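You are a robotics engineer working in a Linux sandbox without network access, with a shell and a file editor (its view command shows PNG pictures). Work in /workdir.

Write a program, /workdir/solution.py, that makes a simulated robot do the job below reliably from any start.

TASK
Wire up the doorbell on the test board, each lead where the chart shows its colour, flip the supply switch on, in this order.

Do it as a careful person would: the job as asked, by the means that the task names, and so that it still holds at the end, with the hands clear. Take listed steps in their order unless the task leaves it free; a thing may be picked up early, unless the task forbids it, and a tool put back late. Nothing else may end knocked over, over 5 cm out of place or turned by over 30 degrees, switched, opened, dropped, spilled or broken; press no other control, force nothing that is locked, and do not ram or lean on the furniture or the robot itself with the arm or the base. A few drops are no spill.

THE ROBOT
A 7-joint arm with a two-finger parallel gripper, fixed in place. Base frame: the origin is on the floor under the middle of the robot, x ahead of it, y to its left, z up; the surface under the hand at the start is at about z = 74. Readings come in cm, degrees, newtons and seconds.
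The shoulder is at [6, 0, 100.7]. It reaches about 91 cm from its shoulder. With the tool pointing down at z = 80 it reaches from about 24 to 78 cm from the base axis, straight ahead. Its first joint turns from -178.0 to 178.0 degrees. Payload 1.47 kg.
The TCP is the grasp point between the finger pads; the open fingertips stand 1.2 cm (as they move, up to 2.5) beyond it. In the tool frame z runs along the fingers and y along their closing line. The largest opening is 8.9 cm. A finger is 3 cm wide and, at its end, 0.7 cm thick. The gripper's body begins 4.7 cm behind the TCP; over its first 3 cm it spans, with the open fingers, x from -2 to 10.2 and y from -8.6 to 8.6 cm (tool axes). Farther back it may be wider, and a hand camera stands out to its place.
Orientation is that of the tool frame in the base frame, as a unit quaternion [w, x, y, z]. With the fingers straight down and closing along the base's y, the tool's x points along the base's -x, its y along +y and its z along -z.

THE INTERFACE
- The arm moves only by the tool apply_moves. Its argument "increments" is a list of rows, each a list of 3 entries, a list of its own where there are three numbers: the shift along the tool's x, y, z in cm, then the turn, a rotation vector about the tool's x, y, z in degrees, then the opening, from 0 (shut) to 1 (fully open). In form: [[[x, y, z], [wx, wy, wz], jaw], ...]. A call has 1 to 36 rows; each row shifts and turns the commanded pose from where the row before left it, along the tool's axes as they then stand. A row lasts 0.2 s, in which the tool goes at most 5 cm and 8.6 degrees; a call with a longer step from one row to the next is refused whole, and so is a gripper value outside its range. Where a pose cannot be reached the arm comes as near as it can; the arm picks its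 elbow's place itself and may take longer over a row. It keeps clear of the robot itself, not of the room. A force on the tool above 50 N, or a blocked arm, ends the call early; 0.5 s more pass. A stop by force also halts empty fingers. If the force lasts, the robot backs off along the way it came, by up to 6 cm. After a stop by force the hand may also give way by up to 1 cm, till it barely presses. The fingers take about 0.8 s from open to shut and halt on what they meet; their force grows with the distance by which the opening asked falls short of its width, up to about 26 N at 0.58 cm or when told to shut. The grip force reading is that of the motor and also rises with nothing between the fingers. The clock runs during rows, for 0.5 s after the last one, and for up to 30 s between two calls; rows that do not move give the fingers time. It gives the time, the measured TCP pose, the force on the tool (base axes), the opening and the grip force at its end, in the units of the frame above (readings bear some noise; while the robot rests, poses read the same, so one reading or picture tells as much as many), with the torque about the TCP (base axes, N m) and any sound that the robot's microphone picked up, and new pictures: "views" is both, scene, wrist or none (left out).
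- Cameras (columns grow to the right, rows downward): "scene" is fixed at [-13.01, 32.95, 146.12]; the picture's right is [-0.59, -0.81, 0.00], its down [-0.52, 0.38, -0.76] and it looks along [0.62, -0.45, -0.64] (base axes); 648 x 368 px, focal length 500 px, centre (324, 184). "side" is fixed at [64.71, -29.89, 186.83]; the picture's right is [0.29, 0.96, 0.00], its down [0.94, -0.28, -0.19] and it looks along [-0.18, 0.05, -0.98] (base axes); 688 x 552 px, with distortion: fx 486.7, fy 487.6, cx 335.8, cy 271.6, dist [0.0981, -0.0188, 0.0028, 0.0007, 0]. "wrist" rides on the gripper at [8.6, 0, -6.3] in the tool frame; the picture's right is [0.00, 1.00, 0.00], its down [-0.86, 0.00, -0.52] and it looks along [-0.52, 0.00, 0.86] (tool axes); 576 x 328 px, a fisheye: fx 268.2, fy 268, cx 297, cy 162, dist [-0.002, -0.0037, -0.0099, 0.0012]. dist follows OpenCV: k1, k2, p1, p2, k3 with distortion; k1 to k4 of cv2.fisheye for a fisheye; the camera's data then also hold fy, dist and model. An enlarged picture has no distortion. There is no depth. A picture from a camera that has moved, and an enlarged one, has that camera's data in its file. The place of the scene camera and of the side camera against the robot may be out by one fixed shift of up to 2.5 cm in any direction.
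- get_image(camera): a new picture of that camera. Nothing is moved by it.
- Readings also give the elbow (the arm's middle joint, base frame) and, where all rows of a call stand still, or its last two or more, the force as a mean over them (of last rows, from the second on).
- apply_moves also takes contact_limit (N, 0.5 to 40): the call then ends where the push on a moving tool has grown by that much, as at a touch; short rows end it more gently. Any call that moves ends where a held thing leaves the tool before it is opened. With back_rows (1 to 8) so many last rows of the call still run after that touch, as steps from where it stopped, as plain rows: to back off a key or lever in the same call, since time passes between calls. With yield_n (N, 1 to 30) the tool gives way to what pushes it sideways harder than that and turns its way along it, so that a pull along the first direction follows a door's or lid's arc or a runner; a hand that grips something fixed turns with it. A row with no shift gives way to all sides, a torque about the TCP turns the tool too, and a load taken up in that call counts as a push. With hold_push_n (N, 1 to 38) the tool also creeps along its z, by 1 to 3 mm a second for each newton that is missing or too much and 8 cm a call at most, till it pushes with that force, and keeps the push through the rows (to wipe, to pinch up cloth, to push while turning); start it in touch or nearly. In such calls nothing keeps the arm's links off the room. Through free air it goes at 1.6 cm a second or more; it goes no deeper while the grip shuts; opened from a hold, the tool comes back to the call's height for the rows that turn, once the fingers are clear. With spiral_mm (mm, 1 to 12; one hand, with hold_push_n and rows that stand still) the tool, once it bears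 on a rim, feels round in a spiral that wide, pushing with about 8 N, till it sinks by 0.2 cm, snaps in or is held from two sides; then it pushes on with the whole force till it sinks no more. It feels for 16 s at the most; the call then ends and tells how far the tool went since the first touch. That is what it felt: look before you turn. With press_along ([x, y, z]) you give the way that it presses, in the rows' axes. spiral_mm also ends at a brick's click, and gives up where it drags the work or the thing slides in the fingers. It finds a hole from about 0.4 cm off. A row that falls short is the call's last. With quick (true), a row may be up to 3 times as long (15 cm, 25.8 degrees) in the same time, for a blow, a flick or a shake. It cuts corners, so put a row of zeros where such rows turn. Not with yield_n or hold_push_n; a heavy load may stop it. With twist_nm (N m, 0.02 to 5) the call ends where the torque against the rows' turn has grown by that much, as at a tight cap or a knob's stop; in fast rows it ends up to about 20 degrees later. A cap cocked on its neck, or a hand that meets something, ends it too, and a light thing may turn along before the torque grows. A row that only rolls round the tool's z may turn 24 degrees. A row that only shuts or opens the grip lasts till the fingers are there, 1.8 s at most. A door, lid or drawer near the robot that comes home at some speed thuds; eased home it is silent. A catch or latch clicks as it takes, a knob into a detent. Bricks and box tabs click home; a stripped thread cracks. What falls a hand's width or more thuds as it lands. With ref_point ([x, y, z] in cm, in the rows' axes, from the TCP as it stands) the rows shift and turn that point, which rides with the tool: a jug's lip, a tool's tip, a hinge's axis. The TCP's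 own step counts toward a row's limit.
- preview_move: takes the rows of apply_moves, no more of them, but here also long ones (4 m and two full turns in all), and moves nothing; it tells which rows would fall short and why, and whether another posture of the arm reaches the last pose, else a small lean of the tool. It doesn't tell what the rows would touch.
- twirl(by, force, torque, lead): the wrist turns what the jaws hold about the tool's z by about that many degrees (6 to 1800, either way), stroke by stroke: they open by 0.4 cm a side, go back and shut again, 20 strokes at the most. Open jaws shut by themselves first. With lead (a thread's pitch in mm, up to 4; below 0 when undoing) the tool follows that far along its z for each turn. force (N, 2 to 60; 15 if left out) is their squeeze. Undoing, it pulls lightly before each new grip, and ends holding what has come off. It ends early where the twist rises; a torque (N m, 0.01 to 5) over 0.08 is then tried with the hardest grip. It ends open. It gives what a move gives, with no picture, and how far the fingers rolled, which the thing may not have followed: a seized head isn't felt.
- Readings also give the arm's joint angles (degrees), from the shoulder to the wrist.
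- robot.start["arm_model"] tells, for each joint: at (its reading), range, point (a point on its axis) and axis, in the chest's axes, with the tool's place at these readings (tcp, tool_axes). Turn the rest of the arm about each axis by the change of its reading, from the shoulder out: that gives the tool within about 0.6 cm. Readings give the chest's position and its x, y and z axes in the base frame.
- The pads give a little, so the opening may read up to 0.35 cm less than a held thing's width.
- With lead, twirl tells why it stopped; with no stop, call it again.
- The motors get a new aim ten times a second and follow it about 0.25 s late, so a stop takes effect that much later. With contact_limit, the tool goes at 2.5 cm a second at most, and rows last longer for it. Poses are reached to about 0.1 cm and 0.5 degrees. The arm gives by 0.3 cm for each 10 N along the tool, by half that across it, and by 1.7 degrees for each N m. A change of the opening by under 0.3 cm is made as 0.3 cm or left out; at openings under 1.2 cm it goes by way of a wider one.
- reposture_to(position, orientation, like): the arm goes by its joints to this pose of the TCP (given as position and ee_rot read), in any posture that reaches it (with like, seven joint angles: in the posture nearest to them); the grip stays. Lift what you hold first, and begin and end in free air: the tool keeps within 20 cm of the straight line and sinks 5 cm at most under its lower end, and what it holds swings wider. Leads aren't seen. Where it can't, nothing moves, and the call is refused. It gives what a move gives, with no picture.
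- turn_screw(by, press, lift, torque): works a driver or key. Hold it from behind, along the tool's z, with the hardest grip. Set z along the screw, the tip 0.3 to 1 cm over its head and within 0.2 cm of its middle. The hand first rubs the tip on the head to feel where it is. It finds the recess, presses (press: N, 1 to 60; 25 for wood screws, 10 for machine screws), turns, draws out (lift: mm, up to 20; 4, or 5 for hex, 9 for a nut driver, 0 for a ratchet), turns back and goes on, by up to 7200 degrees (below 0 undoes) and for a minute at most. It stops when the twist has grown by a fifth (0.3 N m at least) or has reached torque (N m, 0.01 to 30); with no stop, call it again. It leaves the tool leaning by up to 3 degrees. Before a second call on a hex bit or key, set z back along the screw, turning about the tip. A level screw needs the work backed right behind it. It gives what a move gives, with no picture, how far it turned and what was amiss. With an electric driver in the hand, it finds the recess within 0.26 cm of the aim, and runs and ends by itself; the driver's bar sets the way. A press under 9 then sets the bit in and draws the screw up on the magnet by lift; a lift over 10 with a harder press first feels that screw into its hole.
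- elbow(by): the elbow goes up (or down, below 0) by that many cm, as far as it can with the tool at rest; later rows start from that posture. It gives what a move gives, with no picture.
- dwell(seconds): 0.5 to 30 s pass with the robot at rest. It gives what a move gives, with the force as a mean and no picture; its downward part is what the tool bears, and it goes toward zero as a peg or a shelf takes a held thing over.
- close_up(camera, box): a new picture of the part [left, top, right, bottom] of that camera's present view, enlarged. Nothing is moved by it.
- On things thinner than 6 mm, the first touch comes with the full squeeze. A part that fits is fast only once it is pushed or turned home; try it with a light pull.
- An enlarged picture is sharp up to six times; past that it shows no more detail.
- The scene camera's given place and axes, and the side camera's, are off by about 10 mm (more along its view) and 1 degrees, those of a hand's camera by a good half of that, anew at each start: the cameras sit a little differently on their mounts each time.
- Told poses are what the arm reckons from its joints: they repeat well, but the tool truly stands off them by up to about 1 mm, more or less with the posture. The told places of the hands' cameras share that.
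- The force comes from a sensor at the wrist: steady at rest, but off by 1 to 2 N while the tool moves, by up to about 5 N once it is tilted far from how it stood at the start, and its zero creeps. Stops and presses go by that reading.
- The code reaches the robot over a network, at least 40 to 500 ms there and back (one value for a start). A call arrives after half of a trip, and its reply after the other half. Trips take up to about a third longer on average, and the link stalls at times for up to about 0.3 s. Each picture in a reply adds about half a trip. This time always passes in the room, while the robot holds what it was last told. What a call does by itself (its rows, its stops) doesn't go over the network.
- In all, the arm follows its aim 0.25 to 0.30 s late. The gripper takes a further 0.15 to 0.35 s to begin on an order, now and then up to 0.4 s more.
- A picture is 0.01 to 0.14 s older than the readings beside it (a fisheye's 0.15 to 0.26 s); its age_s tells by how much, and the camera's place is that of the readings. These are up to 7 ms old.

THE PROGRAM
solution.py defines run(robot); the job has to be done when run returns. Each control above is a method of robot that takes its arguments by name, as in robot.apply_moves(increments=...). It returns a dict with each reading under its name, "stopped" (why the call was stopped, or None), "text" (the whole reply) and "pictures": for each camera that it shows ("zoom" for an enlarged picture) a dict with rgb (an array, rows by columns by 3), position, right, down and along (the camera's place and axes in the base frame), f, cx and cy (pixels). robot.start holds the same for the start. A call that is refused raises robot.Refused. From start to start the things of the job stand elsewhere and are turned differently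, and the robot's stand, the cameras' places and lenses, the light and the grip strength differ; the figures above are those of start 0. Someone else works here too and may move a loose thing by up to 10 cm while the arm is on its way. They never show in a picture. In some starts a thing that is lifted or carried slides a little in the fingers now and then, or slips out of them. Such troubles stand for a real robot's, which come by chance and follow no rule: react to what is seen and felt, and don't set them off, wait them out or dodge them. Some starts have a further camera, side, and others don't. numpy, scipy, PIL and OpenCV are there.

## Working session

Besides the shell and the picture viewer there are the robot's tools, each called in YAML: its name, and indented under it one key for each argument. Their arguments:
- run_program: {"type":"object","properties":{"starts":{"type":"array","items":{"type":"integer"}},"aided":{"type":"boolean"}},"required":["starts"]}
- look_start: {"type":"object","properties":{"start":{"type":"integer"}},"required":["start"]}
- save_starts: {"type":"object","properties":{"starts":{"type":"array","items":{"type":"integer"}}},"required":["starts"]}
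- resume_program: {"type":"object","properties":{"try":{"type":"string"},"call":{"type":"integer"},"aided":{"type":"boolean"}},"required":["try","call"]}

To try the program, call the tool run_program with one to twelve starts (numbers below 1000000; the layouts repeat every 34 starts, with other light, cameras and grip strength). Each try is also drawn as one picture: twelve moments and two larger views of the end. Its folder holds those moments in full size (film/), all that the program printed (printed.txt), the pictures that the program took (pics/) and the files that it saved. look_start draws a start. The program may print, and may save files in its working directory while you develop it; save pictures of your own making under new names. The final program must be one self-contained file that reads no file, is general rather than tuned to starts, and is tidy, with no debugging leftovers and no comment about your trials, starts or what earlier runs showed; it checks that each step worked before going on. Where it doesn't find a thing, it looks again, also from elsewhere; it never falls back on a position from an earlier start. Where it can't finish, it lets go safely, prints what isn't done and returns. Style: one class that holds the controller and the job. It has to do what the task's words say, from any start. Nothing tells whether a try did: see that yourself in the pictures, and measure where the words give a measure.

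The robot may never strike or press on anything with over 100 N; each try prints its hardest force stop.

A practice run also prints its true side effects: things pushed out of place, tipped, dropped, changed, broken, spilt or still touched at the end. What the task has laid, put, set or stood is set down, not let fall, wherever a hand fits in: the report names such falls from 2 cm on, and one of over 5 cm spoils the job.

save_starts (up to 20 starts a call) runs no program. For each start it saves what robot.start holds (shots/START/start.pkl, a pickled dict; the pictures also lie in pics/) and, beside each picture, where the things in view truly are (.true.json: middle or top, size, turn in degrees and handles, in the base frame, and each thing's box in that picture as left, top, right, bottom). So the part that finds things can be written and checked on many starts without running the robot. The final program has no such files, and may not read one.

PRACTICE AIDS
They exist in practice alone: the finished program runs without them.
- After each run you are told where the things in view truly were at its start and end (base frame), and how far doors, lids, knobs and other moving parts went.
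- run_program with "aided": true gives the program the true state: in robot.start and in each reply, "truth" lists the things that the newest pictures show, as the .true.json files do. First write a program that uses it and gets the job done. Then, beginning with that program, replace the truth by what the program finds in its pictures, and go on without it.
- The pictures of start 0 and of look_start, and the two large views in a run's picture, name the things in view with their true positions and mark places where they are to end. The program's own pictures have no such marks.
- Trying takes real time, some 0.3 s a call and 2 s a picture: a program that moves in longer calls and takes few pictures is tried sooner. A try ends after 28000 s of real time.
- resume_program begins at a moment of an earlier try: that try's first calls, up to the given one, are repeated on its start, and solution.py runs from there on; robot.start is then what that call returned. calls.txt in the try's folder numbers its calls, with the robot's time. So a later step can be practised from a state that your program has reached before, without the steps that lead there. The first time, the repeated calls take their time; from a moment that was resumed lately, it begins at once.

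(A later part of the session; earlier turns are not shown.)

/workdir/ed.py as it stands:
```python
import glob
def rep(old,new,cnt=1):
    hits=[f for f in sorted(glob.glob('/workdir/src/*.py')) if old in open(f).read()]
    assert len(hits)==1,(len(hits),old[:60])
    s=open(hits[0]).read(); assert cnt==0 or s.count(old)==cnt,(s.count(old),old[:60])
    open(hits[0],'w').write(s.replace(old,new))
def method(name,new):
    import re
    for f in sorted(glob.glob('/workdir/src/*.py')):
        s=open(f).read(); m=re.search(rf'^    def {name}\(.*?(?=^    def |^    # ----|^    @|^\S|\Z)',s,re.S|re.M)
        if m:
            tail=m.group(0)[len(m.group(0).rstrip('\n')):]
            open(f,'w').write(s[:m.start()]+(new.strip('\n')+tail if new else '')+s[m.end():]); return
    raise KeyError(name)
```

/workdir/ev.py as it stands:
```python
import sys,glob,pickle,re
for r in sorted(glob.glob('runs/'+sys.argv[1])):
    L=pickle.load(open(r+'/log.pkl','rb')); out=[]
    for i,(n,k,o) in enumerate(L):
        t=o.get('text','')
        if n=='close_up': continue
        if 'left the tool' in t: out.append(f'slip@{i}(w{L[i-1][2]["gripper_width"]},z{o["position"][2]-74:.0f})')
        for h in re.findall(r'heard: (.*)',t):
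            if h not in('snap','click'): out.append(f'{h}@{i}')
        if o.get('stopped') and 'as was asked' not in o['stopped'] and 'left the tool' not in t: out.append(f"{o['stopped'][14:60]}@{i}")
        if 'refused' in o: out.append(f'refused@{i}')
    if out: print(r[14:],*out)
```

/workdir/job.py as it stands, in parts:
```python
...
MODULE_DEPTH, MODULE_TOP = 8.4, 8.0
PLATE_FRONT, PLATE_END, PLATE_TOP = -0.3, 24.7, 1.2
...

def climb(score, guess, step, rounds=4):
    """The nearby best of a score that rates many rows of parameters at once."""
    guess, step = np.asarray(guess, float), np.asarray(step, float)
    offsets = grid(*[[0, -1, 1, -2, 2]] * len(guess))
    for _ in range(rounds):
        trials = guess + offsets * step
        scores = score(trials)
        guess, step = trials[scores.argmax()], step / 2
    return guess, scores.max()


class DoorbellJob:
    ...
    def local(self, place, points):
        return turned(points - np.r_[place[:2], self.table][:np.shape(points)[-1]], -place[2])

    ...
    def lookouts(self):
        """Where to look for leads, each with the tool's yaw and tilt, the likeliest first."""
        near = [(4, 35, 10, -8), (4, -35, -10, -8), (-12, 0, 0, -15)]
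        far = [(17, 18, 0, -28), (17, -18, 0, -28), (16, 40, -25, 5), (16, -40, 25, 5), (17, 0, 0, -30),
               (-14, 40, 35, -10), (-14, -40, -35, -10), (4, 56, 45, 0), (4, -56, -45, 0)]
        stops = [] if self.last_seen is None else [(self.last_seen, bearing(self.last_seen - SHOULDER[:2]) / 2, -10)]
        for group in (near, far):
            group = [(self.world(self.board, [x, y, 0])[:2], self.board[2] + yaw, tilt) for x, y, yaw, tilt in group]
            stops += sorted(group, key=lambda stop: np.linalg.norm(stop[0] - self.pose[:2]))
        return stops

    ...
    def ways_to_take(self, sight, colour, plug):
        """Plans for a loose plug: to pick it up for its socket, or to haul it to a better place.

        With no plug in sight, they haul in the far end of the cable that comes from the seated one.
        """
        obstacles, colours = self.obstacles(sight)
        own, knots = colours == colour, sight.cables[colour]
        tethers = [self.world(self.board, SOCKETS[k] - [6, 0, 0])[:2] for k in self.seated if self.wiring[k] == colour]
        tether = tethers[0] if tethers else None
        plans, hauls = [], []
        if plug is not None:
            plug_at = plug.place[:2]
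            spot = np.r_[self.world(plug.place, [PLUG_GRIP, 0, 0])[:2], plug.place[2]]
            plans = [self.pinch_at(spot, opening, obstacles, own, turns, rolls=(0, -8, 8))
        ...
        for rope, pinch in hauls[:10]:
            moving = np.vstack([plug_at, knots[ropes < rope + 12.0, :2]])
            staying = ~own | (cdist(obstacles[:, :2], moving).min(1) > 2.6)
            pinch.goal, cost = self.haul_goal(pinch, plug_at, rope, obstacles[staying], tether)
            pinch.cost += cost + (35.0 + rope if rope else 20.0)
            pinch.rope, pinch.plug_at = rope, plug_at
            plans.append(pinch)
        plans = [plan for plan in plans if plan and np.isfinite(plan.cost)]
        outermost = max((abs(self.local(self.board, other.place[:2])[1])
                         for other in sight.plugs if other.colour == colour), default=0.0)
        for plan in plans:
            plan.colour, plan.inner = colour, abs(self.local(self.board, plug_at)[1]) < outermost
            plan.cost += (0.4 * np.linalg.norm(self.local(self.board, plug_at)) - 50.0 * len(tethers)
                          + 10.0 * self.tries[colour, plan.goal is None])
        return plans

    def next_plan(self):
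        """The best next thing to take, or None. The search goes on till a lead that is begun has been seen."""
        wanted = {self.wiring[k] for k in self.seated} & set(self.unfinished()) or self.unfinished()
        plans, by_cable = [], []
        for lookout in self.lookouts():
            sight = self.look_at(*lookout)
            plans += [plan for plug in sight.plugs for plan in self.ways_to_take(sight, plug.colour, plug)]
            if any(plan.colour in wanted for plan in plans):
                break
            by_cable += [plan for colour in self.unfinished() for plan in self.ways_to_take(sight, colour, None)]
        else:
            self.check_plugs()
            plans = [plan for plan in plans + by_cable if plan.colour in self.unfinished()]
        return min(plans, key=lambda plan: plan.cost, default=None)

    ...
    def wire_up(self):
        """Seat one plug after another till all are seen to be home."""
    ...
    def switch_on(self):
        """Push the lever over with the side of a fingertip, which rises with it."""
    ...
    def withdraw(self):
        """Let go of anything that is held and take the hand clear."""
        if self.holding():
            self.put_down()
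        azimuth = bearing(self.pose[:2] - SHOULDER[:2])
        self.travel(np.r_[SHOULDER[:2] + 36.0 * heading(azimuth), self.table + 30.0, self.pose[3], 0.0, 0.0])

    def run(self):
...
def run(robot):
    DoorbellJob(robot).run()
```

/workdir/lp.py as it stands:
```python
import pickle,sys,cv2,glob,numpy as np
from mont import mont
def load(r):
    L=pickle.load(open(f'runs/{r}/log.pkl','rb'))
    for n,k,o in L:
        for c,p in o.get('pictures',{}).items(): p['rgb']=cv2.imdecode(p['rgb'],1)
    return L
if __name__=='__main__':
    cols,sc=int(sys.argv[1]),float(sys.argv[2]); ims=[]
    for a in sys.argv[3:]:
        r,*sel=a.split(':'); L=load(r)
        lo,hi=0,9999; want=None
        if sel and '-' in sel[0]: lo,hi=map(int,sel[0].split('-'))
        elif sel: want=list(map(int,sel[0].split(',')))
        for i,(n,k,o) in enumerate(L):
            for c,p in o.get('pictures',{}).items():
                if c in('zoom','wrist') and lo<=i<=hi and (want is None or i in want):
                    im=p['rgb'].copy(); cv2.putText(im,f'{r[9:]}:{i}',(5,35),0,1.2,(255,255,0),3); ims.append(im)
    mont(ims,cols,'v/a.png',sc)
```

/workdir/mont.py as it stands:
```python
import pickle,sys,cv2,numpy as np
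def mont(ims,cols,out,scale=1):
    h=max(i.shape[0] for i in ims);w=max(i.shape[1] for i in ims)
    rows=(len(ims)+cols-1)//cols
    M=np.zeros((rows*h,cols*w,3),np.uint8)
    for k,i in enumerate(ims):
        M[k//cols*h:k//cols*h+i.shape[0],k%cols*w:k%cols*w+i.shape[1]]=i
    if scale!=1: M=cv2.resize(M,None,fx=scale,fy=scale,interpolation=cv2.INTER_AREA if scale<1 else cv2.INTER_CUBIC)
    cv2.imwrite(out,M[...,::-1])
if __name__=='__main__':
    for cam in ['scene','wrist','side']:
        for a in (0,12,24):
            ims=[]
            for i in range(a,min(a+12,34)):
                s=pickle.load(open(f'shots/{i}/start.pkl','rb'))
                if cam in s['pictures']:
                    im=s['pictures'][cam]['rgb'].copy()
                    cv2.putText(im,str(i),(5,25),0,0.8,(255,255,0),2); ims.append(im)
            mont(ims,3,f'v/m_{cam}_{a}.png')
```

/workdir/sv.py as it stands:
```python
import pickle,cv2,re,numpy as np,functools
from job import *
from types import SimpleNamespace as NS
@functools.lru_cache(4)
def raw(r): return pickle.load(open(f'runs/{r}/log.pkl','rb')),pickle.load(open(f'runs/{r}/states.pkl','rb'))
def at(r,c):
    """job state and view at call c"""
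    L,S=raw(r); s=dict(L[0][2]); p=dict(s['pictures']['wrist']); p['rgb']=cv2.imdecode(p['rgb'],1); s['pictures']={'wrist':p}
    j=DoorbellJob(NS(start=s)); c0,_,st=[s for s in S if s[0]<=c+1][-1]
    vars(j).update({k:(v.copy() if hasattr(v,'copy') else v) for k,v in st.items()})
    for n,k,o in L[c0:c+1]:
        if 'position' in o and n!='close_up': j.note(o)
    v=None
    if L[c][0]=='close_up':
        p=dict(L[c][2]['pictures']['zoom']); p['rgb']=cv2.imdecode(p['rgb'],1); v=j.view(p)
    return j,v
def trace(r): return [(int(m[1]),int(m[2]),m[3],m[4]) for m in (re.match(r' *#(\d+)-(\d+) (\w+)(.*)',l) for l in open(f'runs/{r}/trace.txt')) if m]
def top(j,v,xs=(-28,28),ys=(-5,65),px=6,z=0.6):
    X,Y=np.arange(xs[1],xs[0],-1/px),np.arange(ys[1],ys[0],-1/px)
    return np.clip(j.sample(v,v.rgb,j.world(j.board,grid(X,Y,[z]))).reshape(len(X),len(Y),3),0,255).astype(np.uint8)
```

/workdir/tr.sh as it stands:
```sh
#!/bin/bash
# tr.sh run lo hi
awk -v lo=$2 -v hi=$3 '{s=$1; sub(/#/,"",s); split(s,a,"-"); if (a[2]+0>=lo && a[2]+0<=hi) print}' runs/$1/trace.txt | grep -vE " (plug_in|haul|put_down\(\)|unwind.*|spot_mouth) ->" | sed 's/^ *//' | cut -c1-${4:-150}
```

View /workdir/v/a.png

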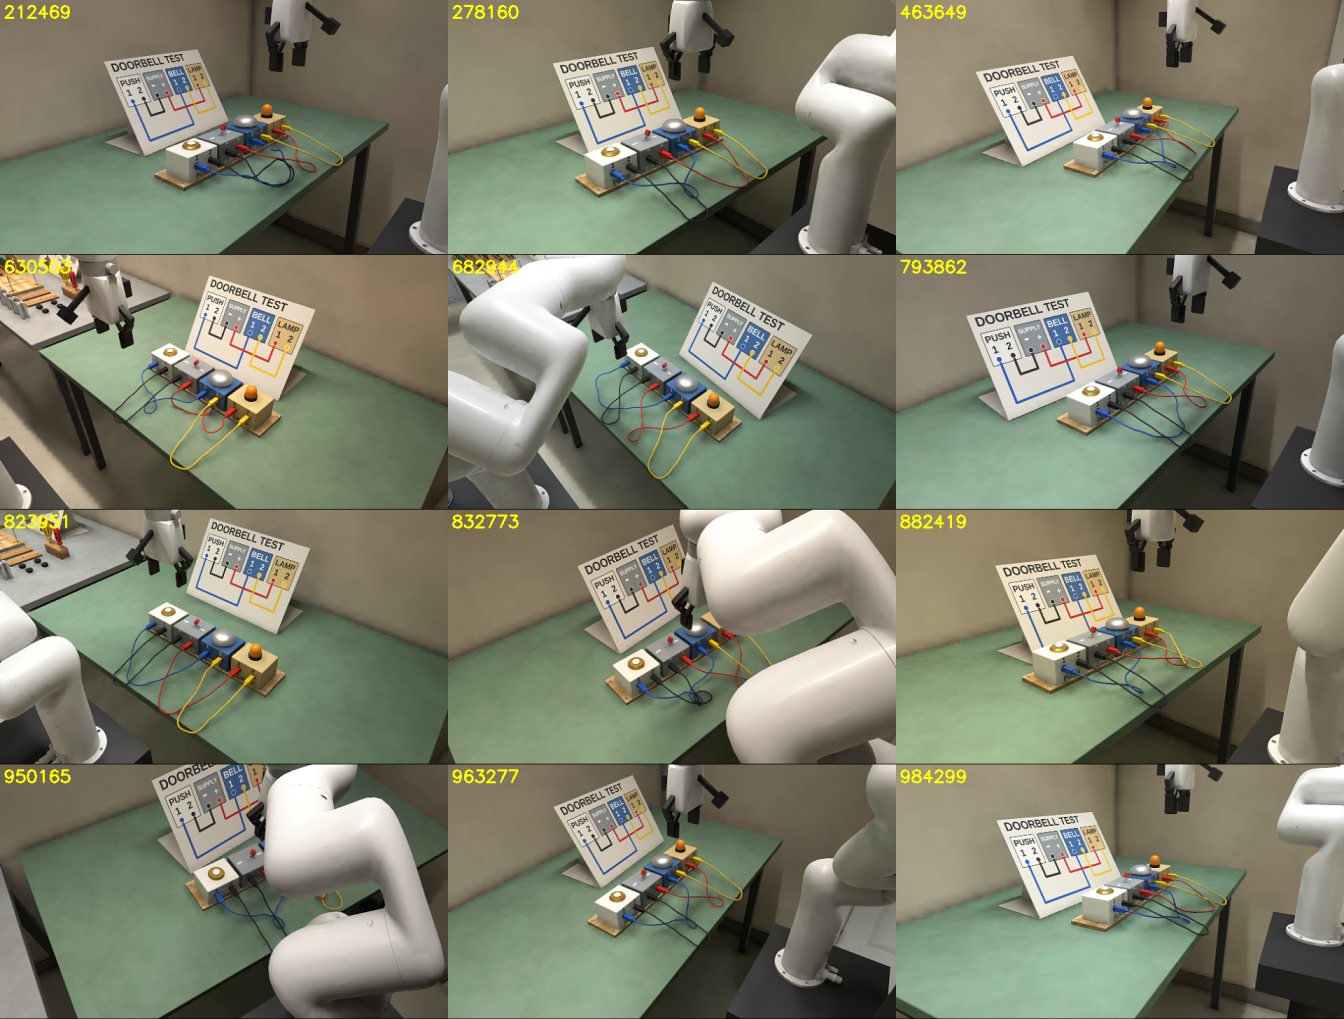

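run_program:
  starts: [148709,41938,475641,340396,882226,785834,417007,567662,581387,878426,24470,483050]

```text
start 148709: the program ran to its end; ended at 918 s after 467 calls; force stops 0; side effects: none; picture: runs/024_start148709/film.png
truly, at the start (base frame, cm): patch lead middle [67.3, 36.3, 74.3]; banana plug middle [80.7, 38.5, 74.6], turned -94.0 degrees; banana plug middle [80.3, 32.3, 74.6], turned -94.0 degrees; patch lead middle [43.0, 23.2, 74.3]; banana plug middle [55.1, 29.4, 74.6], turned -76.0 degrees; banana plug middle [56.5, 23.3, 74.6], turned -76.0 degrees; patch lead middle [63.5, -32.0, 74.4]; banana plug middle [76.9, -29.3, 74.6], turned -121.0 degrees; banana plug middle [73.7, -34.6, 74.6], turned -121.0 degrees; patch lead middle [62.8, -40.4, 74.3]; banana plug middle [75.5, -44.9, 74.6], turned -123.0 degrees; banana plug middle [72.2, -50.1, 74.6], turned -123.0 degrees; supply switch middle [61.7, 0.7, 84.0], turned to -26.0 degrees (shut -26.0, open 26.0)
truly, at the end (base frame, cm): patch lead middle [43.4, 5.6, 76.3]; banana plug middle [56.3, 8.7, 79.0], turned -90.0 degrees; banana plug middle [56.3, 2.1, 79.0], turned -90.0 degrees; patch lead middle [44.6, 2.3, 76.4]; banana plug middle [56.3, 13.5, 79.0], turned -90.0 degrees; banana plug middle [56.3, -9.3, 79.0], turned -90.0 degrees; patch lead middle [45.3, -9.4, 76.5]; banana plug middle [56.3, -20.7, 79.0], turned 90.0 degrees; banana plug middle [56.3, -2.7, 79.0], turned -90.0 degrees; patch lead middle [43.6, -19.8, 76.4]; banana plug middle [56.3, -14.1, 79.0], turned -90.0 degrees; banana plug middle [56.3, -25.5, 79.0], turned -90.0 degrees; supply switch middle [61.7, -1.3, 84.0], turned to 25.9 degrees (shut -26.0, open 26.0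)
truly, parts that move: supply switch turns from -26 (shut) to 26 (open) degrees: -26 at the start, -26 to 25.9 on the way, 25.9 at the end
The doorbell is wired as charted and the supply is on.
bluP bluP blaH0 blaP blaP redH0 redP redH17 redP yelH0 yelP yelP (0.02,-0.04) (-0.04,0.02) (0.00,0.01) (-0.01,0.01) | real 729

start 41938: the program ran to its end; ended at 853 s after 430 calls; force stops 0; side effects: none; picture: runs/024_start41938/film.png
truly, at the start (base frame, cm): patch lead middle [55.2, 26.2, 74.3]; banana plug middle [67.0, 30.2, 74.6], turned -69.0 degrees; banana plug middle [69.2, 24.4, 74.6], turned -69.0 degrees; patch lead middle [36.3, 21.3, 74.3]; banana plug middle [49.8, 23.0, 74.6], turned -96.0 degrees; banana plug middle [49.1, 16.8, 74.6], turned -96.0 degrees; patch lead middle [57.8, -39.6, 74.3]; banana plug middle [69.3, -32.4, 74.6], turned -71.0 degrees; banana plug middle [71.3, -38.3, 74.6], turned -71.0 degrees; patch lead middle [52.3, -56.0, 74.3]; banana plug middle [61.2, -45.8, 74.6], turned -54.0 degrees; banana plug middle [64.8, -50.9, 74.6], turned -55.0 degrees; supply switch middle [51.7, -4.3, 84.0], turned to -26.0 degrees (shut -26.0, open 26.0)
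truly, at the end (base frame, cm): patch lead middle [34.2, 3.7, 76.3]; banana plug middle [46.3, 3.7, 79.0], turned -90.0 degrees; banana plug middle [46.3, -2.9, 79.0], turned -90.0 degrees; patch lead middle [34.8, -2.2, 77.3]; banana plug middle [46.3, -14.3, 79.0], turned -90.0 degrees; banana plug middle [46.3, 8.5, 79.0], turned 90.0 degrees; patch lead middle [34.7, -19.1, 76.9]; banana plug middle [46.3, -25.7, 79.0], turned 90.0 degrees; banana plug middle [46.3, -7.7, 79.0], turned -90.0 degrees; patch lead middle [33.9, -24.1, 76.2]; banana plug middle [46.3, -19.1, 79.0], turned -90.0 degrees; banana plug middle [46.3, -30.5, 79.0], turned -90.0 degrees; supply switch middle [51.7, -6.3, 84.0], turned to 25.9 degrees (shut -26.0, open 26.0); wiring chart middle [80.3, -4.4, 87.3], turned -103.0 degrees
truly, parts that move: supply switch turns from -26 (shut) to 26 (open) degrees: -26 at the start, -26 to 25.9 on the way, 25.9 at the end
The doorbell is wired as charted and the supply is on.
blaP blaP bluP bluP yelP yelH5 yelP redH0 redP redP (-0.00,-0.02) (-0.02,0.01) (0.00,0.02) (0.01,0.03) | real 711

start 475641: the program ran to its end; ended at 860 s after 466 calls; force stops 0; side effects: none; picture: runs/024_start475641/film.png
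truly, at the start (base frame, cm): patch lead middle [62.7, 44.9, 74.3]; banana plug middle [75.9, 41.4, 74.6], turned -118.0 degrees; banana plug middle [73.0, 35.9, 74.6], turned -118.0 degrees; patch lead middle [40.9, 35.8, 74.3]; banana plug middle [54.3, 37.6, 74.6], turned -95.0 degrees; banana plug middle [53.7, 31.5, 74.6], turned -95.0 degrees; patch lead middle [41.1, -21.1, 74.3]; banana plug middle [54.3, -24.3, 74.6], turned -117.0 degrees; banana plug middle [51.5, -29.8, 74.6], turned -117.0 degrees; patch lead middle [40.9, -40.5, 74.3]; banana plug middle [53.3, -35.0, 74.6], turned -79.0 degrees; banana plug middle [54.4, -41.1, 74.6], turned -79.0 degrees; supply switch middle [56.7, 10.7, 84.0], turned to -26.0 degrees (shut -26.0, open 26.0)
truly, at the end (base frame, cm): patch lead middle [38.5, 16.3, 76.3]; banana plug middle [51.3, 18.7, 79.0], turned -90.0 degrees; banana plug middle [51.3, 12.1, 79.0], turned -90.0 degrees; patch lead middle [41.8, 12.1, 76.7]; banana plug middle [51.3, 0.7, 79.0], turned -90.0 degrees; banana plug middle [51.3, 23.5, 79.0], turned -90.0 degrees; patch lead middle [40.8, -1.4, 76.8]; banana plug middle [51.3, -10.7, 79.0], turned -90.0 degrees; banana plug middle [51.3, 7.3, 79.0], turned -90.0 degrees; patch lead middle [38.6, -9.8, 76.4]; banana plug middle [51.3, -4.1, 79.0], turned -90.0 degrees; banana plug middle [51.3, -15.5, 79.0], turned -90.0 degrees; supply switch middle [56.7, 8.7, 84.0], turned to 25.9 degrees (shut -26.0, open 26.0); wiring chart middle [79.4, -1.0, 87.3], turned -88.0 degrees
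truly, parts that move: supply switch turns from -26 (shut) to 26 (open) degrees: -26 at the start, -26 to 25.9 on the way, 25.9 at the end
The doorbell is wired as charted and the supply is on.
(feel_in@53) (feel_in@70) bluP (feel_in@126) bluP blaH0 blaP blaP redP redP yelP yelP (0.00,-0.02) (-0.03,0.02) (0.00,-0.00) (0.00,0.00) | real 712

start 340396: the program ran to its end; ended at 963 s after 465 calls; force stops 0; side effects: none; picture: runs/024_start340396/film.png
truly, at the start (base frame, cm): patch lead middle [41.5, 53.1, 74.3]; banana plug middle [54.8, 50.8, 74.6], turned -113.0 degrees; banana plug middle [52.4, 45.1, 74.6], turned -113.0 degrees; patch lead middle [40.7, 39.6, 74.3]; banana plug middle [54.2, 38.7, 74.6], turned -107.0 degrees; banana plug middle [52.4, 32.8, 74.6], turned -107.0 degrees; patch lead middle [56.1, -23.2, 74.3]; banana plug middle [66.5, -15.7, 74.6], turned -119.0 degrees; banana plug middle [63.5, -21.1, 74.6], turned -119.0 degrees; patch lead middle [49.0, -39.5, 74.3]; banana plug middle [62.3, -36.6, 74.6], turned -91.0 degrees; banana plug middle [62.1, -42.8, 74.6], turned -91.0 degrees; supply switch middle [51.8, 10.7, 84.0], turned to -26.0 degrees (shut -26.0, open 26.0); wiring chart middle [78.8, 11.8, 87.3], turned -70.0 degrees
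truly, at the end (base frame, cm): patch lead middle [33.4, 15.2, 76.4]; banana plug middle [46.3, 18.7, 79.0], turned -90.0 degrees; banana plug middle [46.3, 12.1, 79.0], turned -90.0 degrees; patch lead middle [37.0, 14.3, 76.1]; banana plug middle [46.3, 0.7, 79.0], turned -90.0 degrees; banana plug middle [46.3, 23.5, 79.0], turned -90.0 degrees; patch lead middle [36.0, -1.2, 77.8]; banana plug middle [46.3, -10.7, 79.0], turned 91.0 degrees; banana plug middle [46.3, 7.3, 79.0], turned -90.0 degrees; patch lead middle [33.7, -9.9, 76.1]; banana plug middle [46.3, -4.1, 79.0], turned -90.0 degrees; banana plug middle [46.3, -15.5, 79.0], turned -90.0 degrees; supply switch middle [51.8, 8.7, 84.0], turned to 25.9 degrees (shut -26.0, open 26.0); wiring chart middle [78.8, 11.8, 87.3], turned -70.0 degrees
truly, parts that move: supply switch turns from -26 (shut) to 26 (open) degrees: -26 at the start, -26 to 25.9 on the way, 25.9 at the end
The doorbell is wired as charted and the supply is on.
bluP bluP blaP blaP yelP yelP redP (take@365) redH24! (take@378) redH0! redH0 redP (0.01,-0.05) (-0.03,0.03) (0.01,0.03) (0.02,0.02) | real 741

start 882226: the program ran to its end; ended at 779 s after 433 calls; force stops 0; side effects: none; picture: runs/024_start882226/film.png
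truly, at the start (base frame, cm): patch lead middle [56.6, 23.2, 74.7]; banana plug middle [66.1, 32.6, 74.6], turned -60.0 degrees; banana plug middle [69.3, 27.2, 74.6], turned -60.0 degrees; patch lead middle [48.5, 24.9, 74.3]; banana plug middle [61.3, 20.6, 74.6], turned -122.0 degrees; banana plug middle [58.1, 15.3, 74.6], turned -122.0 degrees; patch lead middle [44.4, -40.6, 74.3]; banana plug middle [57.9, -39.4, 74.6], turned -98.0 degrees; banana plug middle [57.0, -45.5, 74.6], turned -98.0 degrees; patch lead middle [34.9, -47.6, 74.3]; banana plug middle [47.6, -52.3, 74.6], turned -124.0 degrees; banana plug middle [44.1, -57.5, 74.6], turned -124.0 degrees; supply switch middle [51.7, -4.3, 84.0], turned to -26.0 degrees (shut -26.0, open 26.0)
truly, at the end (base frame, cm): patch lead middle [33.5, 1.0, 76.5]; banana plug middle [46.3, 3.7, 79.0], turned -90.0 degrees; banana plug middle [46.3, -2.9, 79.0], turned -90.0 degrees; patch lead middle [35.7, -1.9, 77.2]; banana plug middle [46.3, -14.3, 79.0], turned -90.0 degrees; banana plug middle [46.3, 8.5, 79.0], turned 90.0 degrees; patch lead middle [34.4, -16.3, 76.3]; banana plug middle [46.3, -25.7, 79.0], turned 90.0 degrees; banana plug middle [46.3, -7.7, 79.0], turned -90.0 degrees; patch lead middle [33.5, -24.7, 76.4]; banana plug middle [46.3, -19.1, 79.0], turned -90.0 degrees; banana plug middle [46.3, -30.5, 79.0], turned -90.0 degrees; supply switch middle [51.7, -6.3, 84.0], turned to 25.9 degrees (shut -26.0, open 26.0); wiring chart middle [80.9, -8.4, 87.3], turned -78.0 degrees
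truly, parts that move: supply switch turns from -26 (shut) to 26 (open) degrees: -26 at the start, -26 to 25.9 on the way, 25.9 at the end
The doorbell is wired as charted and the supply is on.
redP redH0 redP yelP yelP blaP blaH5 bluP blaP bluH0 bluP (0.02,-0.03) (-0.03,0.01) (0.01,0.03) (0.00,0.02) | real 652

start 785834: the program ran to its end; ended at 948 s after 522 calls; force stops 0; side effects: none; picture: runs/024_start785834/film.png
truly, at the start (base frame, cm): patch lead middle [45.8, 34.3, 74.3]; banana plug middle [54.7, 44.6, 74.6], turned -54.0 degrees; banana plug middle [58.3, 39.6, 74.6], turned -54.0 degrees; patch lead middle [66.0, 20.5, 78.2]; banana plug middle [77.4, 23.0, 74.6], turned -91.0 degrees; banana plug middle [77.3, 16.8, 74.6], turned -91.0 degrees; patch lead middle [51.6, -30.5, 74.3]; banana plug middle [64.9, -28.1, 74.6], turned -93.0 degrees; banana plug middle [64.6, -34.3, 74.6], turned -93.0 degrees; patch lead middle [51.2, -50.9, 74.3]; banana plug middle [61.0, -41.6, 74.6], turned -60.0 degrees; banana plug middle [64.1, -46.9, 74.6], turned -60.0 degrees; supply switch middle [61.7, 5.7, 84.0], turned to -26.0 degrees (shut -26.0, open 26.0)
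truly, at the end (base frame, cm): patch lead middle [43.4, 10.6, 76.3]; banana plug middle [56.3, 13.7, 79.0], turned -90.0 degrees; banana plug middle [56.3, 7.1, 79.0], turned -90.0 degrees; patch lead middle [58.8, 3.0, 82.3]; banana plug middle [56.3, -4.3, 79.0], turned -90.0 degrees; banana plug middle [70.0, 15.4, 74.8], turned 58.0 degrees; patch lead middle [45.8, -6.3, 76.8]; banana plug middle [56.3, -15.7, 79.0], turned -90.0 degrees; banana plug middle [56.3, 2.3, 79.0], turned -90.0 degrees; patch lead middle [43.6, -14.8, 76.4]; banana plug middle [56.3, -9.1, 79.0], turned -90.0 degrees; banana plug middle [56.3, -20.5, 79.0], turned -90.0 degrees; supply switch middle [61.7, 5.7, 84.0], turned to -26.0 degrees (shut -26.0, open 26.0)
truly, parts that move: supply switch turns from -26 (shut) to 26 (open) degrees: -26 at the start, -26 to -26 on the way, -26 at the end
Stopped: not every plug could be found, taken and seated. Not plugged: PUSH 1. The supply is not switched on.
blaP blaP bluH0 bluP (-0.02) (-0.03) (0.02) () redP redP (-0.04) (-0.03,-0.01) (0.01) (-0.01) yelP yelP (-0.03) (-0.03,-0.01) (0.01,-0.01) (-0.00,0.01) | real 692

start 417007: the program ran to its end; ended at 874 s after 477 calls; force stops 0; side effects: none; picture: runs/024_start417007/film.png
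truly, at the start (base frame, cm): patch lead middle [58.9, 37.9, 74.3]; banana plug middle [70.5, 45.0, 74.6], turned -71.0 degrees; banana plug middle [72.4, 39.2, 74.6], turned -71.0 degrees; patch lead middle [56.1, 33.2, 74.3]; banana plug middle [69.5, 34.8, 74.7], turned -99.0 degrees; banana plug middle [68.8, 28.6, 74.6], turned -97.0 degrees; patch lead middle [62.4, -27.1, 74.7]; banana plug middle [73.3, -18.6, 74.6], turned -81.0 degrees; banana plug middle [74.3, -24.7, 74.6], turned -81.0 degrees; patch lead middle [60.8, -40.0, 74.3]; banana plug middle [74.0, -36.9, 74.6], turned -90.0 degrees; banana plug middle [74.0, -43.1, 74.6], turned -90.0 degrees; supply switch middle [61.8, 5.7, 84.0], turned to -26.0 degrees (shut -26.0, open 26.0)
truly, at the end (base frame, cm): patch lead middle [44.4, 7.4, 76.2]; banana plug middle [56.3, 13.7, 79.0], turned -90.0 degrees; banana plug middle [56.3, 7.1, 79.0], turned -90.0 degrees; patch lead middle [47.5, 7.2, 76.9]; banana plug middle [56.3, -4.3, 79.0], turned -90.0 degrees; banana plug middle [56.3, 18.5, 79.0], turned -90.0 degrees; patch lead middle [44.7, -8.2, 76.4]; banana plug middle [56.3, -15.7, 79.0], turned 90.0 degrees; banana plug middle [56.3, 2.3, 79.0], turned -90.0 degrees; patch lead middle [44.5, -11.8, 76.1]; banana plug middle [56.3, -9.1, 79.0], turned -90.0 degrees; banana plug middle [56.3, -20.5, 79.0], turned -90.0 degrees; supply switch middle [61.8, 3.7, 84.0], turned to 25.9 degrees (shut -26.0, open 26.0)
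truly, parts that move: supply switch turns from -26 (shut) to 26 (open) degrees: -26 at the start, -26 to 25.9 on the way, 25.9 at the end
The doorbell is wired as charted and the supply is on.
redP (take@75) redP! (take@86) redP! (take@97) redH0! (take@108) redP! yelH0 yelP yelP redH0 redP bluP bluP blaP blaP (0.02,-0.02) (-0.02,0.02) (-0.00,0.01) (0.01,0.01) | real 697

start 567662: the program ran to its end; ended at 816 s after 425 calls; force stops 0; side effects: none; picture: runs/024_start567662/film.png
truly, at the start (base frame, cm): patch lead middle [51.3, 49.9, 74.3]; banana plug middle [64.7, 51.7, 74.6], turned -95.0 degrees; banana plug middle [64.1, 45.5, 74.6], turned -95.0 degrees; patch lead middle [53.6, 40.3, 74.3]; banana plug middle [67.1, 38.7, 74.6], turned -110.0 degrees; banana plug middle [65.0, 32.9, 74.6], turned -110.0 degrees; patch lead middle [54.7, -26.8, 74.4]; banana plug middle [68.4, -24.6, 74.6], turned -92.0 degrees; banana plug middle [67.3, -29.8, 74.6], turned -90.0 degrees; patch lead middle [57.3, -36.0, 74.4]; banana plug middle [70.3, -38.9, 74.6], turned -113.0 degrees; banana plug middle [67.9, -44.7, 74.6], turned -116.0 degrees; supply switch middle [61.7, 10.7, 84.0], turned to -26.0 degrees (shut -26.0, open 26.0)
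truly, at the end (base frame, cm): patch lead middle [43.4, 15.3, 76.3]; banana plug middle [56.3, 18.7, 79.0], turned -90.0 degrees; banana plug middle [56.3, 12.1, 79.0], turned -90.0 degrees; patch lead middle [46.7, 12.2, 76.7]; banana plug middle [56.3, 0.7, 79.0], turned -90.0 degrees; banana plug middle [56.3, 23.5, 79.0], turned -90.0 degrees; patch lead middle [45.7, -1.8, 77.4]; banana plug middle [56.3, -10.7, 79.0], turned 162.0 degrees; banana plug middle [56.3, 7.3, 79.0], turned -90.0 degrees; patch lead middle [44.2, -7.5, 76.6]; banana plug middle [56.3, -4.1, 79.0], turned -90.0 degrees; banana plug middle [56.3, -15.5, 79.0], turned -90.0 degrees; supply switch middle [61.7, 8.7, 84.0], turned to 25.9 degrees (shut -26.0, open 26.0)
truly, parts that move: supply switch turns from -26 (shut) to 26 (open) degrees: -26 at the start, -26 to 25.9 on the way, 25.9 at the end
The doorbell is wired as charted and the supply is on.
redP yelP yelP redH12 redH0 redP bluP bluP blaP blaP (-0.01,-0.05) (-0.05,-0.01) (-0.00,0.00) (0.02,0.01) | real 683

start 581387: the program ran to its end; ended at 707 s after 406 calls; force stops 0; side effects: none; picture: runs/024_start581387/film.png
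truly, at the start (base frame, cm): patch lead middle [49.5, 24.2, 74.3]; banana plug middle [62.7, 27.5, 74.6], turned -89.0 degrees; banana plug middle [62.8, 21.3, 74.6], turned -89.0 degrees; patch lead middle [33.7, 14.8, 74.3]; banana plug middle [47.0, 17.2, 74.6], turned -93.0 degrees; banana plug middle [46.7, 11.0, 74.6], turned -93.0 degrees; patch lead middle [38.4, -47.9, 74.3]; banana plug middle [51.7, -45.3, 74.6], turned -92.0 degrees; banana plug middle [51.5, -51.5, 74.6], turned -92.0 degrees; patch lead middle [46.8, -61.6, 74.3]; banana plug middle [60.1, -59.0, 74.6], turned -92.0 degrees; banana plug middle [59.9, -65.2, 74.6], turned -92.0 degrees; supply switch middle [51.7, -9.3, 84.0], turned to -26.0 degrees (shut -26.0, open 26.0)
truly, at the end (base frame, cm): patch lead middle [33.5, -4.1, 76.3]; banana plug middle [46.3, -1.3, 79.0], turned -90.0 degrees; banana plug middle [46.3, -7.9, 79.0], turned -90.0 degrees; patch lead middle [41.5, -8.7, 76.0]; banana plug middle [46.3, 3.5, 79.0], turned 90.0 degrees; banana plug middle [46.3, -19.3, 79.0], turned -90.0 degrees; patch lead middle [39.5, -25.0, 77.6]; banana plug middle [46.3, -30.7, 79.0], turned -90.0 degrees; banana plug middle [46.3, -12.7, 79.0], turned -90.0 degrees; patch lead middle [33.6, -29.9, 76.4]; banana plug middle [46.3, -24.1, 79.0], turned -90.0 degrees; banana plug middle [46.3, -35.5, 79.0], turned -90.0 degrees; supply switch middle [51.7, -11.3, 84.0], turned to 25.9 degrees (shut -26.0, open 26.0); wiring chart middle [77.6, -21.2, 87.3], turned -82.0 degrees
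truly, parts that move: supply switch turns from -26 (shut) to 26 (open) degrees: -26 at the start, -26 to 25.9 on the way, 25.9 at the end
The doorbell is wired as charted and the supply is on.
bluP bluP blaP blaP redP redP yelH0 yelP yelP (0.02,-0.04) (-0.04,0.02) (-0.00,0.02) (0.00,0.00) | real 586

start 878426: the program ran to its end; ended at 832 s after 466 calls; force stops 0; side effects: none; picture: runs/024_start878426/film.png
truly, at the start (base frame, cm): patch lead middle [48.3, 41.6, 74.3]; banana plug middle [61.6, 44.4, 74.6], turned -91.0 degrees; banana plug middle [61.5, 38.2, 74.6], turned -91.0 degrees; patch lead middle [58.4, 33.9, 74.3]; banana plug middle [72.3, 32.9, 74.6], turned -117.0 degrees; banana plug middle [69.5, 27.4, 74.6], turned -117.0 degrees; patch lead middle [64.5, -36.7, 74.4]; banana plug middle [75.2, -29.5, 74.6], turned -75.0 degrees; banana plug middle [78.6, -34.9, 74.6], turned -70.0 degrees; patch lead middle [56.9, -37.8, 74.3]; banana plug middle [70.2, -40.7, 74.7], turned -114.0 degrees; banana plug middle [67.5, -46.3, 74.6], turned -115.0 degrees; supply switch middle [61.8, 5.7, 84.0], turned to -26.0 degrees (shut -26.0, open 26.0)
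truly, at the end (base frame, cm): patch lead middle [43.4, 10.4, 76.4]; banana plug middle [56.3, 13.7, 79.0], turned -90.0 degrees; banana plug middle [56.3, 7.1, 79.0], turned -90.0 degrees; patch lead middle [46.9, 7.5, 76.7]; banana plug middle [56.3, -4.3, 79.0], turned -90.0 degrees; banana plug middle [56.3, 18.5, 79.0], turned -90.0 degrees; patch lead middle [46.7, -9.5, 76.4]; banana plug middle [56.3, -15.7, 79.0], turned -90.0 degrees; banana plug middle [56.3, 2.3, 79.0], turned -90.0 degrees; patch lead middle [44.3, -11.7, 76.4]; banana plug middle [56.3, -9.1, 79.0], turned -90.0 degrees; banana plug middle [56.3, -20.5, 79.0], turned -90.0 degrees; supply switch middle [61.8, 3.7, 84.0], turned to 25.9 degrees (shut -26.0, open 26.0)
truly, parts that move: supply switch turns from -26 (shut) to 26 (open) degrees: -26 at the start, -26 to 25.9 on the way, 25.9 at the end
The doorbell is wired as charted and the supply is on.
redH0 redP redH0 redH18 (take@124) redH18! redP yelP yelP (feel_in@300) bluP bluP blaP blaP (-0.00,-0.02) (-0.02,0.00) (0.01,0.03) (0.00,0.02) | real 715

start 24470: the program ran to its end; ended at 845 s after 460 calls; force stops 0; side effects: none; picture: runs/024_start24470/film.png
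truly, at the start (base frame, cm): patch lead middle [38.0, 46.4, 74.3]; banana plug middle [51.5, 44.9, 74.6], turned -109.0 degrees; banana plug middle [49.5, 39.1, 74.6], turned -109.0 degrees; patch lead middle [31.5, 32.0, 74.3]; banana plug middle [45.0, 32.5, 74.6], turned -101.0 degrees; banana plug middle [43.8, 26.4, 74.6], turned -101.0 degrees; patch lead middle [48.2, -26.1, 75.4]; banana plug middle [61.7, -28.8, 74.6], turned -124.0 degrees; banana plug middle [58.2, -33.9, 74.6], turned -124.0 degrees; patch lead middle [51.6, -35.2, 74.3]; banana plug middle [64.2, -40.2, 74.6], turned -125.0 degrees; banana plug middle [60.7, -45.2, 74.6], turned -125.0 degrees; supply switch middle [51.7, 5.7, 84.0], turned to -26.0 degrees (shut -26.0, open 26.0)
truly, at the end (base frame, cm): patch lead middle [33.4, 10.2, 76.3]; banana plug middle [46.3, 13.7, 79.0], turned -90.0 degrees; banana plug middle [46.3, 7.1, 79.0], turned -90.0 degrees; patch lead middle [34.6, 7.2, 76.5]; banana plug middle [46.3, 18.5, 79.0], turned -90.0 degrees; banana plug middle [46.3, -4.3, 79.0], turned -90.0 degrees; patch lead middle [34.5, -7.4, 77.4]; banana plug middle [46.3, -15.7, 79.0], turned 90.0 degrees; banana plug middle [46.3, 2.3, 79.0], turned -90.0 degrees; patch lead middle [39.4, -16.8, 77.5]; banana plug middle [46.3, -9.1, 79.0], turned -90.0 degrees; banana plug middle [46.3, -20.5, 79.0], turned -90.0 degrees; supply switch middle [51.7, 3.7, 84.0], turned to 25.9 degrees (shut -26.0, open 26.0); wiring chart middle [76.4, -1.8, 87.3], turned -82.0 degrees
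truly, parts that move: supply switch turns from -26 (shut) to 26 (open) degrees: -26 at the start, -26 to 25.9 on the way, 25.9 at the end
The doorbell is wired as charted and the supply is on.
bluP bluP blaP blaP yelP yelP redP (carry@332) redH11! redH0 redP (0.01,-0.03) (-0.02,0.01) (0.02,0.03) (0.06,0.09) (feel_in@425) (feel_in@440) (0.03,0.05) | real 771

start 483050: the program ran to its end; ended at 867 s after 472 calls; force stops 0; side effects: none; picture: runs/024_start483050/film.png
truly, at the start (base frame, cm): patch lead middle [47.8, 45.9, 74.3]; banana plug middle [61.1, 48.4, 74.6], turned -93.0 degrees; banana plug middle [60.8, 42.2, 74.6], turned -93.0 degrees; patch lead middle [66.5, 26.5, 74.3]; banana plug middle [76.7, 32.8, 74.6], turned -51.0 degrees; banana plug middle [80.5, 27.9, 74.6], turned -51.0 degrees; patch lead middle [56.8, -33.6, 74.3]; banana plug middle [69.6, -29.1, 74.6], turned -76.0 degrees; banana plug middle [69.9, -32.9, 74.6], turned -78.0 degrees; patch lead middle [65.9, -41.5, 74.3]; banana plug middle [79.5, -42.0, 74.6], turned -103.0 degrees; banana plug middle [77.8, -48.0, 74.6], turned -106.0 degrees; supply switch middle [66.8, 5.7, 84.0], turned to -26.0 degrees (shut -26.0, open 26.0)
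truly, at the end (base frame, cm): patch lead middle [48.6, 9.3, 76.1]; banana plug middle [61.3, 13.7, 79.0], turned -90.0 degrees; banana plug middle [61.3, 7.1, 79.0], turned -90.0 degrees; patch lead middle [50.0, 6.9, 77.0]; banana plug middle [61.3, -4.3, 79.0], turned -90.0 degrees; banana plug middle [61.3, 18.5, 79.0], turned 90.0 degrees; patch lead middle [50.7, -6.5, 76.7]; banana plug middle [61.3, -15.7, 79.0], turned -90.0 degrees; banana plug middle [61.3, 2.3, 79.0], turned -90.0 degrees; patch lead middle [48.6, -14.6, 76.4]; banana plug middle [61.3, -9.1, 79.0], turned -90.0 degrees; banana plug middle [61.3, -20.5, 79.0], turned -90.0 degrees; supply switch middle [66.8, 3.7, 84.0], turned to 25.9 degrees (shut -26.0, open 26.0)
truly, parts that move: supply switch turns from -26 (shut) to 26 (open) degrees: -26 at the start, -26 to 25.9 on the way, 25.9 at the end
The doorbell is wired as charted and the supply is on.
redP redP yelH15 yelP (feel_in@211) yelP blaP blaP bluH0 bluP bluH18 bluP (-0.06,-0.06) (-0.04,0.00) (-0.01,-0.01) (-0.07,-0.05) | real 719
```

```bash
cd /workdir && python3 ev.py '024*'; ./tr.sh 024_start785834 18 215 150 | grep -E "next_plan|spot_leads|carry" | sed -e 's/spot_leads -> //; s/next_plan() -> //; s/ w[0-9.]*$//'; python3 - <<'E'
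from sv import *
import subprocess
c=[str(c) for lo,c,n,rest in trace('024_start785834') if 95<c<200 and n in('spot_leads',)]
print(c)
subprocess.run(['python3','lp.py','5','0.5','024_start785834:'+','.join(c[:15])])
E
```

```text
#22-21 <>
#25-24 <black[0,40,37]0.95 black[-3,45,37]0.93 blue[19,24,-1]0.89>
#19-24 <black cost 16 rope 0 at [-0,40,37,0,0] open 3.0 goal None>
#28-27 <black[1,40,34]0.98 black[-3,45,37]0.89>
#35-36 carry -> True
#65-64 <black[-7,39,56]0.94 blue[19,18,0]0.84>
#62-64 <black cost -34 rope 0 at [-7,39,56,0,0] open 3.0 goal None>
#68-67 <black[-7,39,57]0.98>
#75-76 carry -> True
#105-104 <>
#108-107 <>
#111-110 <blue[20,24,-1]0.89>
#102-110 <blue cost 48 rope 0 at [19,24,179,-20,0] open 2.6 goal [2,34]>
#114-113 <blue[20,24,-1]0.95 blue[19,18,0]0.83>
#119-121 carry -> True
#128-127 <blue[19,18,-1]0.93 blue[2,34,64]0.97>
#125-127 <blue cost 14 rope 0 at [2,34,64,0,0] open 3.0 goal None>
#133-132 <blue[2,34,65]1.00>
#140-142 carry -> True
#174-173 <>
#177-176 <>
#182-181 <red[7,-27,-3]0.95 red[7,-33,-4]0.97 yellow[6,-46,31]0.95 yellow[3,-41,30]0.96>
#187-186 <>
#190-189 <>
#195-194 <red[7,-27,-4]0.90 yellow[3,-41,33]0.93 yellow[6,-46,33]0.92>
#200-199 <>
#203-202 <red[7,-27,-3]0.86 yellow[3,-41,31]0.97 yellow[6,-46,31]0.96 yellow[5,-47,-147]0.70>
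#208-207 <red[7,-27,-2]0.87 red[7,-33,-2]0.86 yellow[6,-46,31]0.99 yellow[3,-41,31]1.00>
#211-210 <>
#216-215 <>
['104', '107', '110', '113', '127', '132', '173', '176', '181', '186', '189', '194', '199']
```

View /workdir/v/a.png

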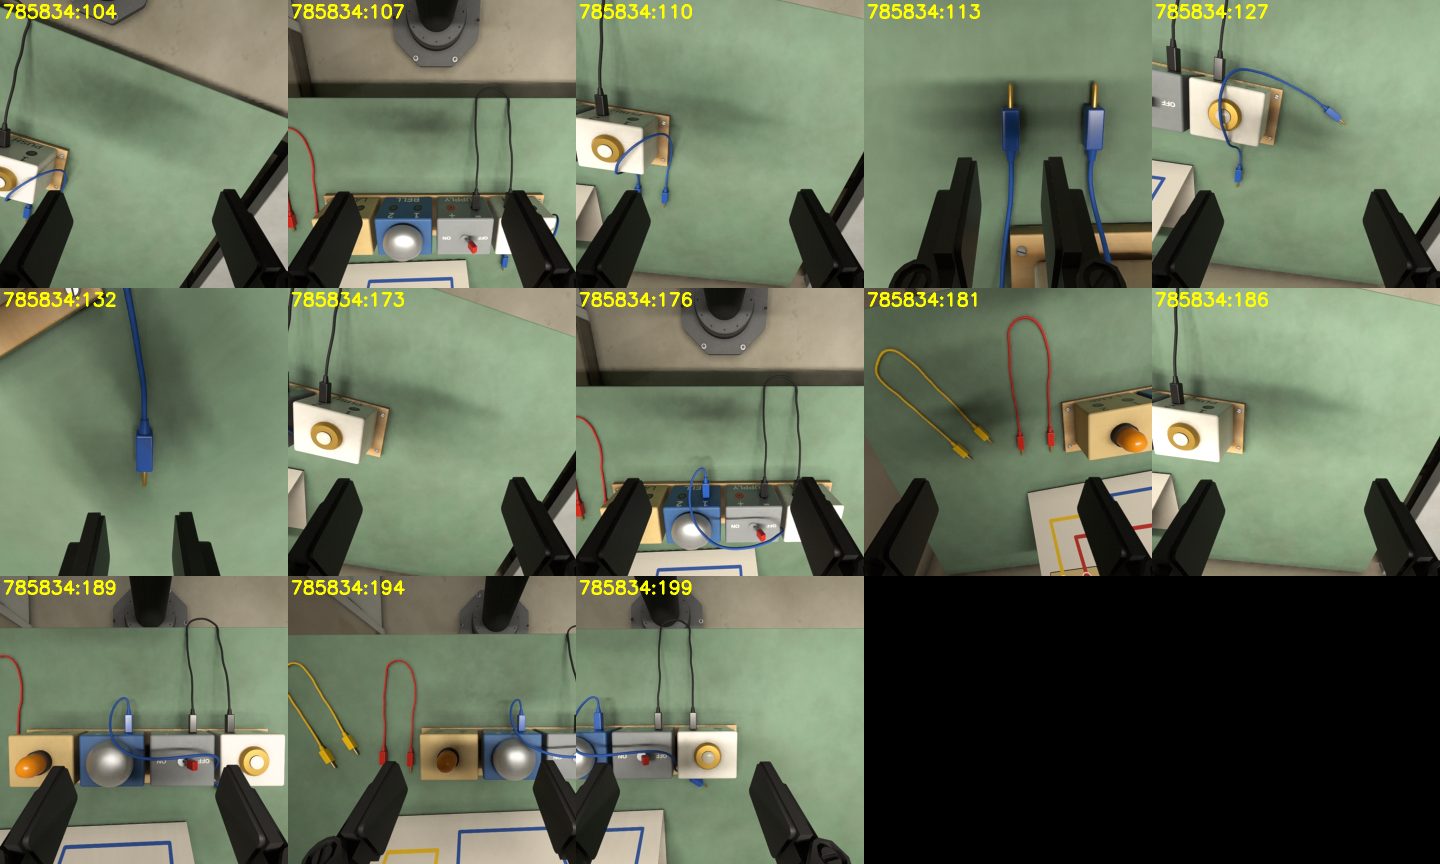

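```bash
cd /workdir && python3 - <<'E'
from ed import *
rep("""        far = [(17, 18, 0, -28), (17, -18, 0, -28), (16, 40, -25, 5), (16, -40, 25, 5), (17, 0, 0, -30),
""","""        far = [(12, 17, 180, -15), (12, -17, 180, -15), (16, 40, -25, 5), (16, -40, 25, 5), (0, 0, 0, -15),
""")
rep("""        outermost = max((abs(self.local(self.board, other.place[:2])[1])
                         for other in sight.plugs if other.colour == colour), default=0.0)
        for plan in plans:
            plan.colour, plan.inner = colour, abs(self.local(self.board, plug_at)[1]) < outermost
            plan.cost += (0.4 * np.linalg.norm(self.local(self.board, plug_at)) - 50.0 * len(tethers)
                          + 10.0 * self.tries[colour, plan.goal is None])
        return plans
""","""        here = self.local(self.board, plug_at)
        twins = [self.local(self.board, other.place[:2]) for other in sight.plugs
                 if other.colour == colour and other is not plug]
        twin_clear = bool(tethers) or not all(map(behind_board, twins))
        for plan in plans:
            plan.colour, plan.inner = colour, any(abs(here[1]) < abs(twin[1]) for twin in twins)
            plan.safe = twin_clear or (plan.goal is not None and behind_board(here))
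            plan.cost += (0.4 * np.linalg.norm(here) - 50.0 * len(tethers) + 80.0 * (not plan.safe)
                          + 10.0 * self.tries[colour, plan.goal is None])
        return plans
""")
rep("""        With no plug in sight, they haul in the far end of the cable that comes from the seated one.
""","""        With no plug in sight, they haul in the far end of the cable that comes from the seated one.
        A plan is not safe if it may drag the lead's other plug up against the back of the board.
""")
rep("if any(plan.colour in wanted for plan in plans):","if any(plan.safe and plan.colour in wanted for plan in plans):")
rep("""def climb(score""","""def behind_board(point):
    \"\"\"Whether a point of the table, in the board's frame, lies behind it.\"\"\"
    return point[0] > MODULE_DEPTH and abs(point[1]) < PLATE_END - 1.0


def climb(score""")
E
grep -E "plug_in" runs/024_start785834/trace.txt | tail -1
cat > e3.py <<'E'
def exp(j,r):
    try: j.wire_up(); j.switch_on()
    except RuntimeError as e: print(e)
    j.withdraw()
E
python3 - <<'E'
import json,glob,numpy as np
for s in range(34):
    T={}
    for f in glob.glob(f'/workdir/shots/{s}/pics/*.true.json'):
        t=json.load(open(f))
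        if s==0 and not T: print(str(t)[:300])
        break
E
```

```text
#425-462 plug_in -> True w2.60
{'time_s': 0.0, 'things': [{'name': 'patch lead', 'centre': [47.6, 36.7, 74.3], 'corners': [[42.8, 43.5, 74.2], [39.5, 39.8, 74.2], [54.4, 28.2, 74.6], [57.9, 33.3, 74.6]], 'top_z': 74.6, 'box': [438, 82, 517, 178]}, {'name': 'banana plug', 'centre': [60.2, 31.8, 74.6], 'size': [1.3, 1.3, 6.0], 'yaw
```

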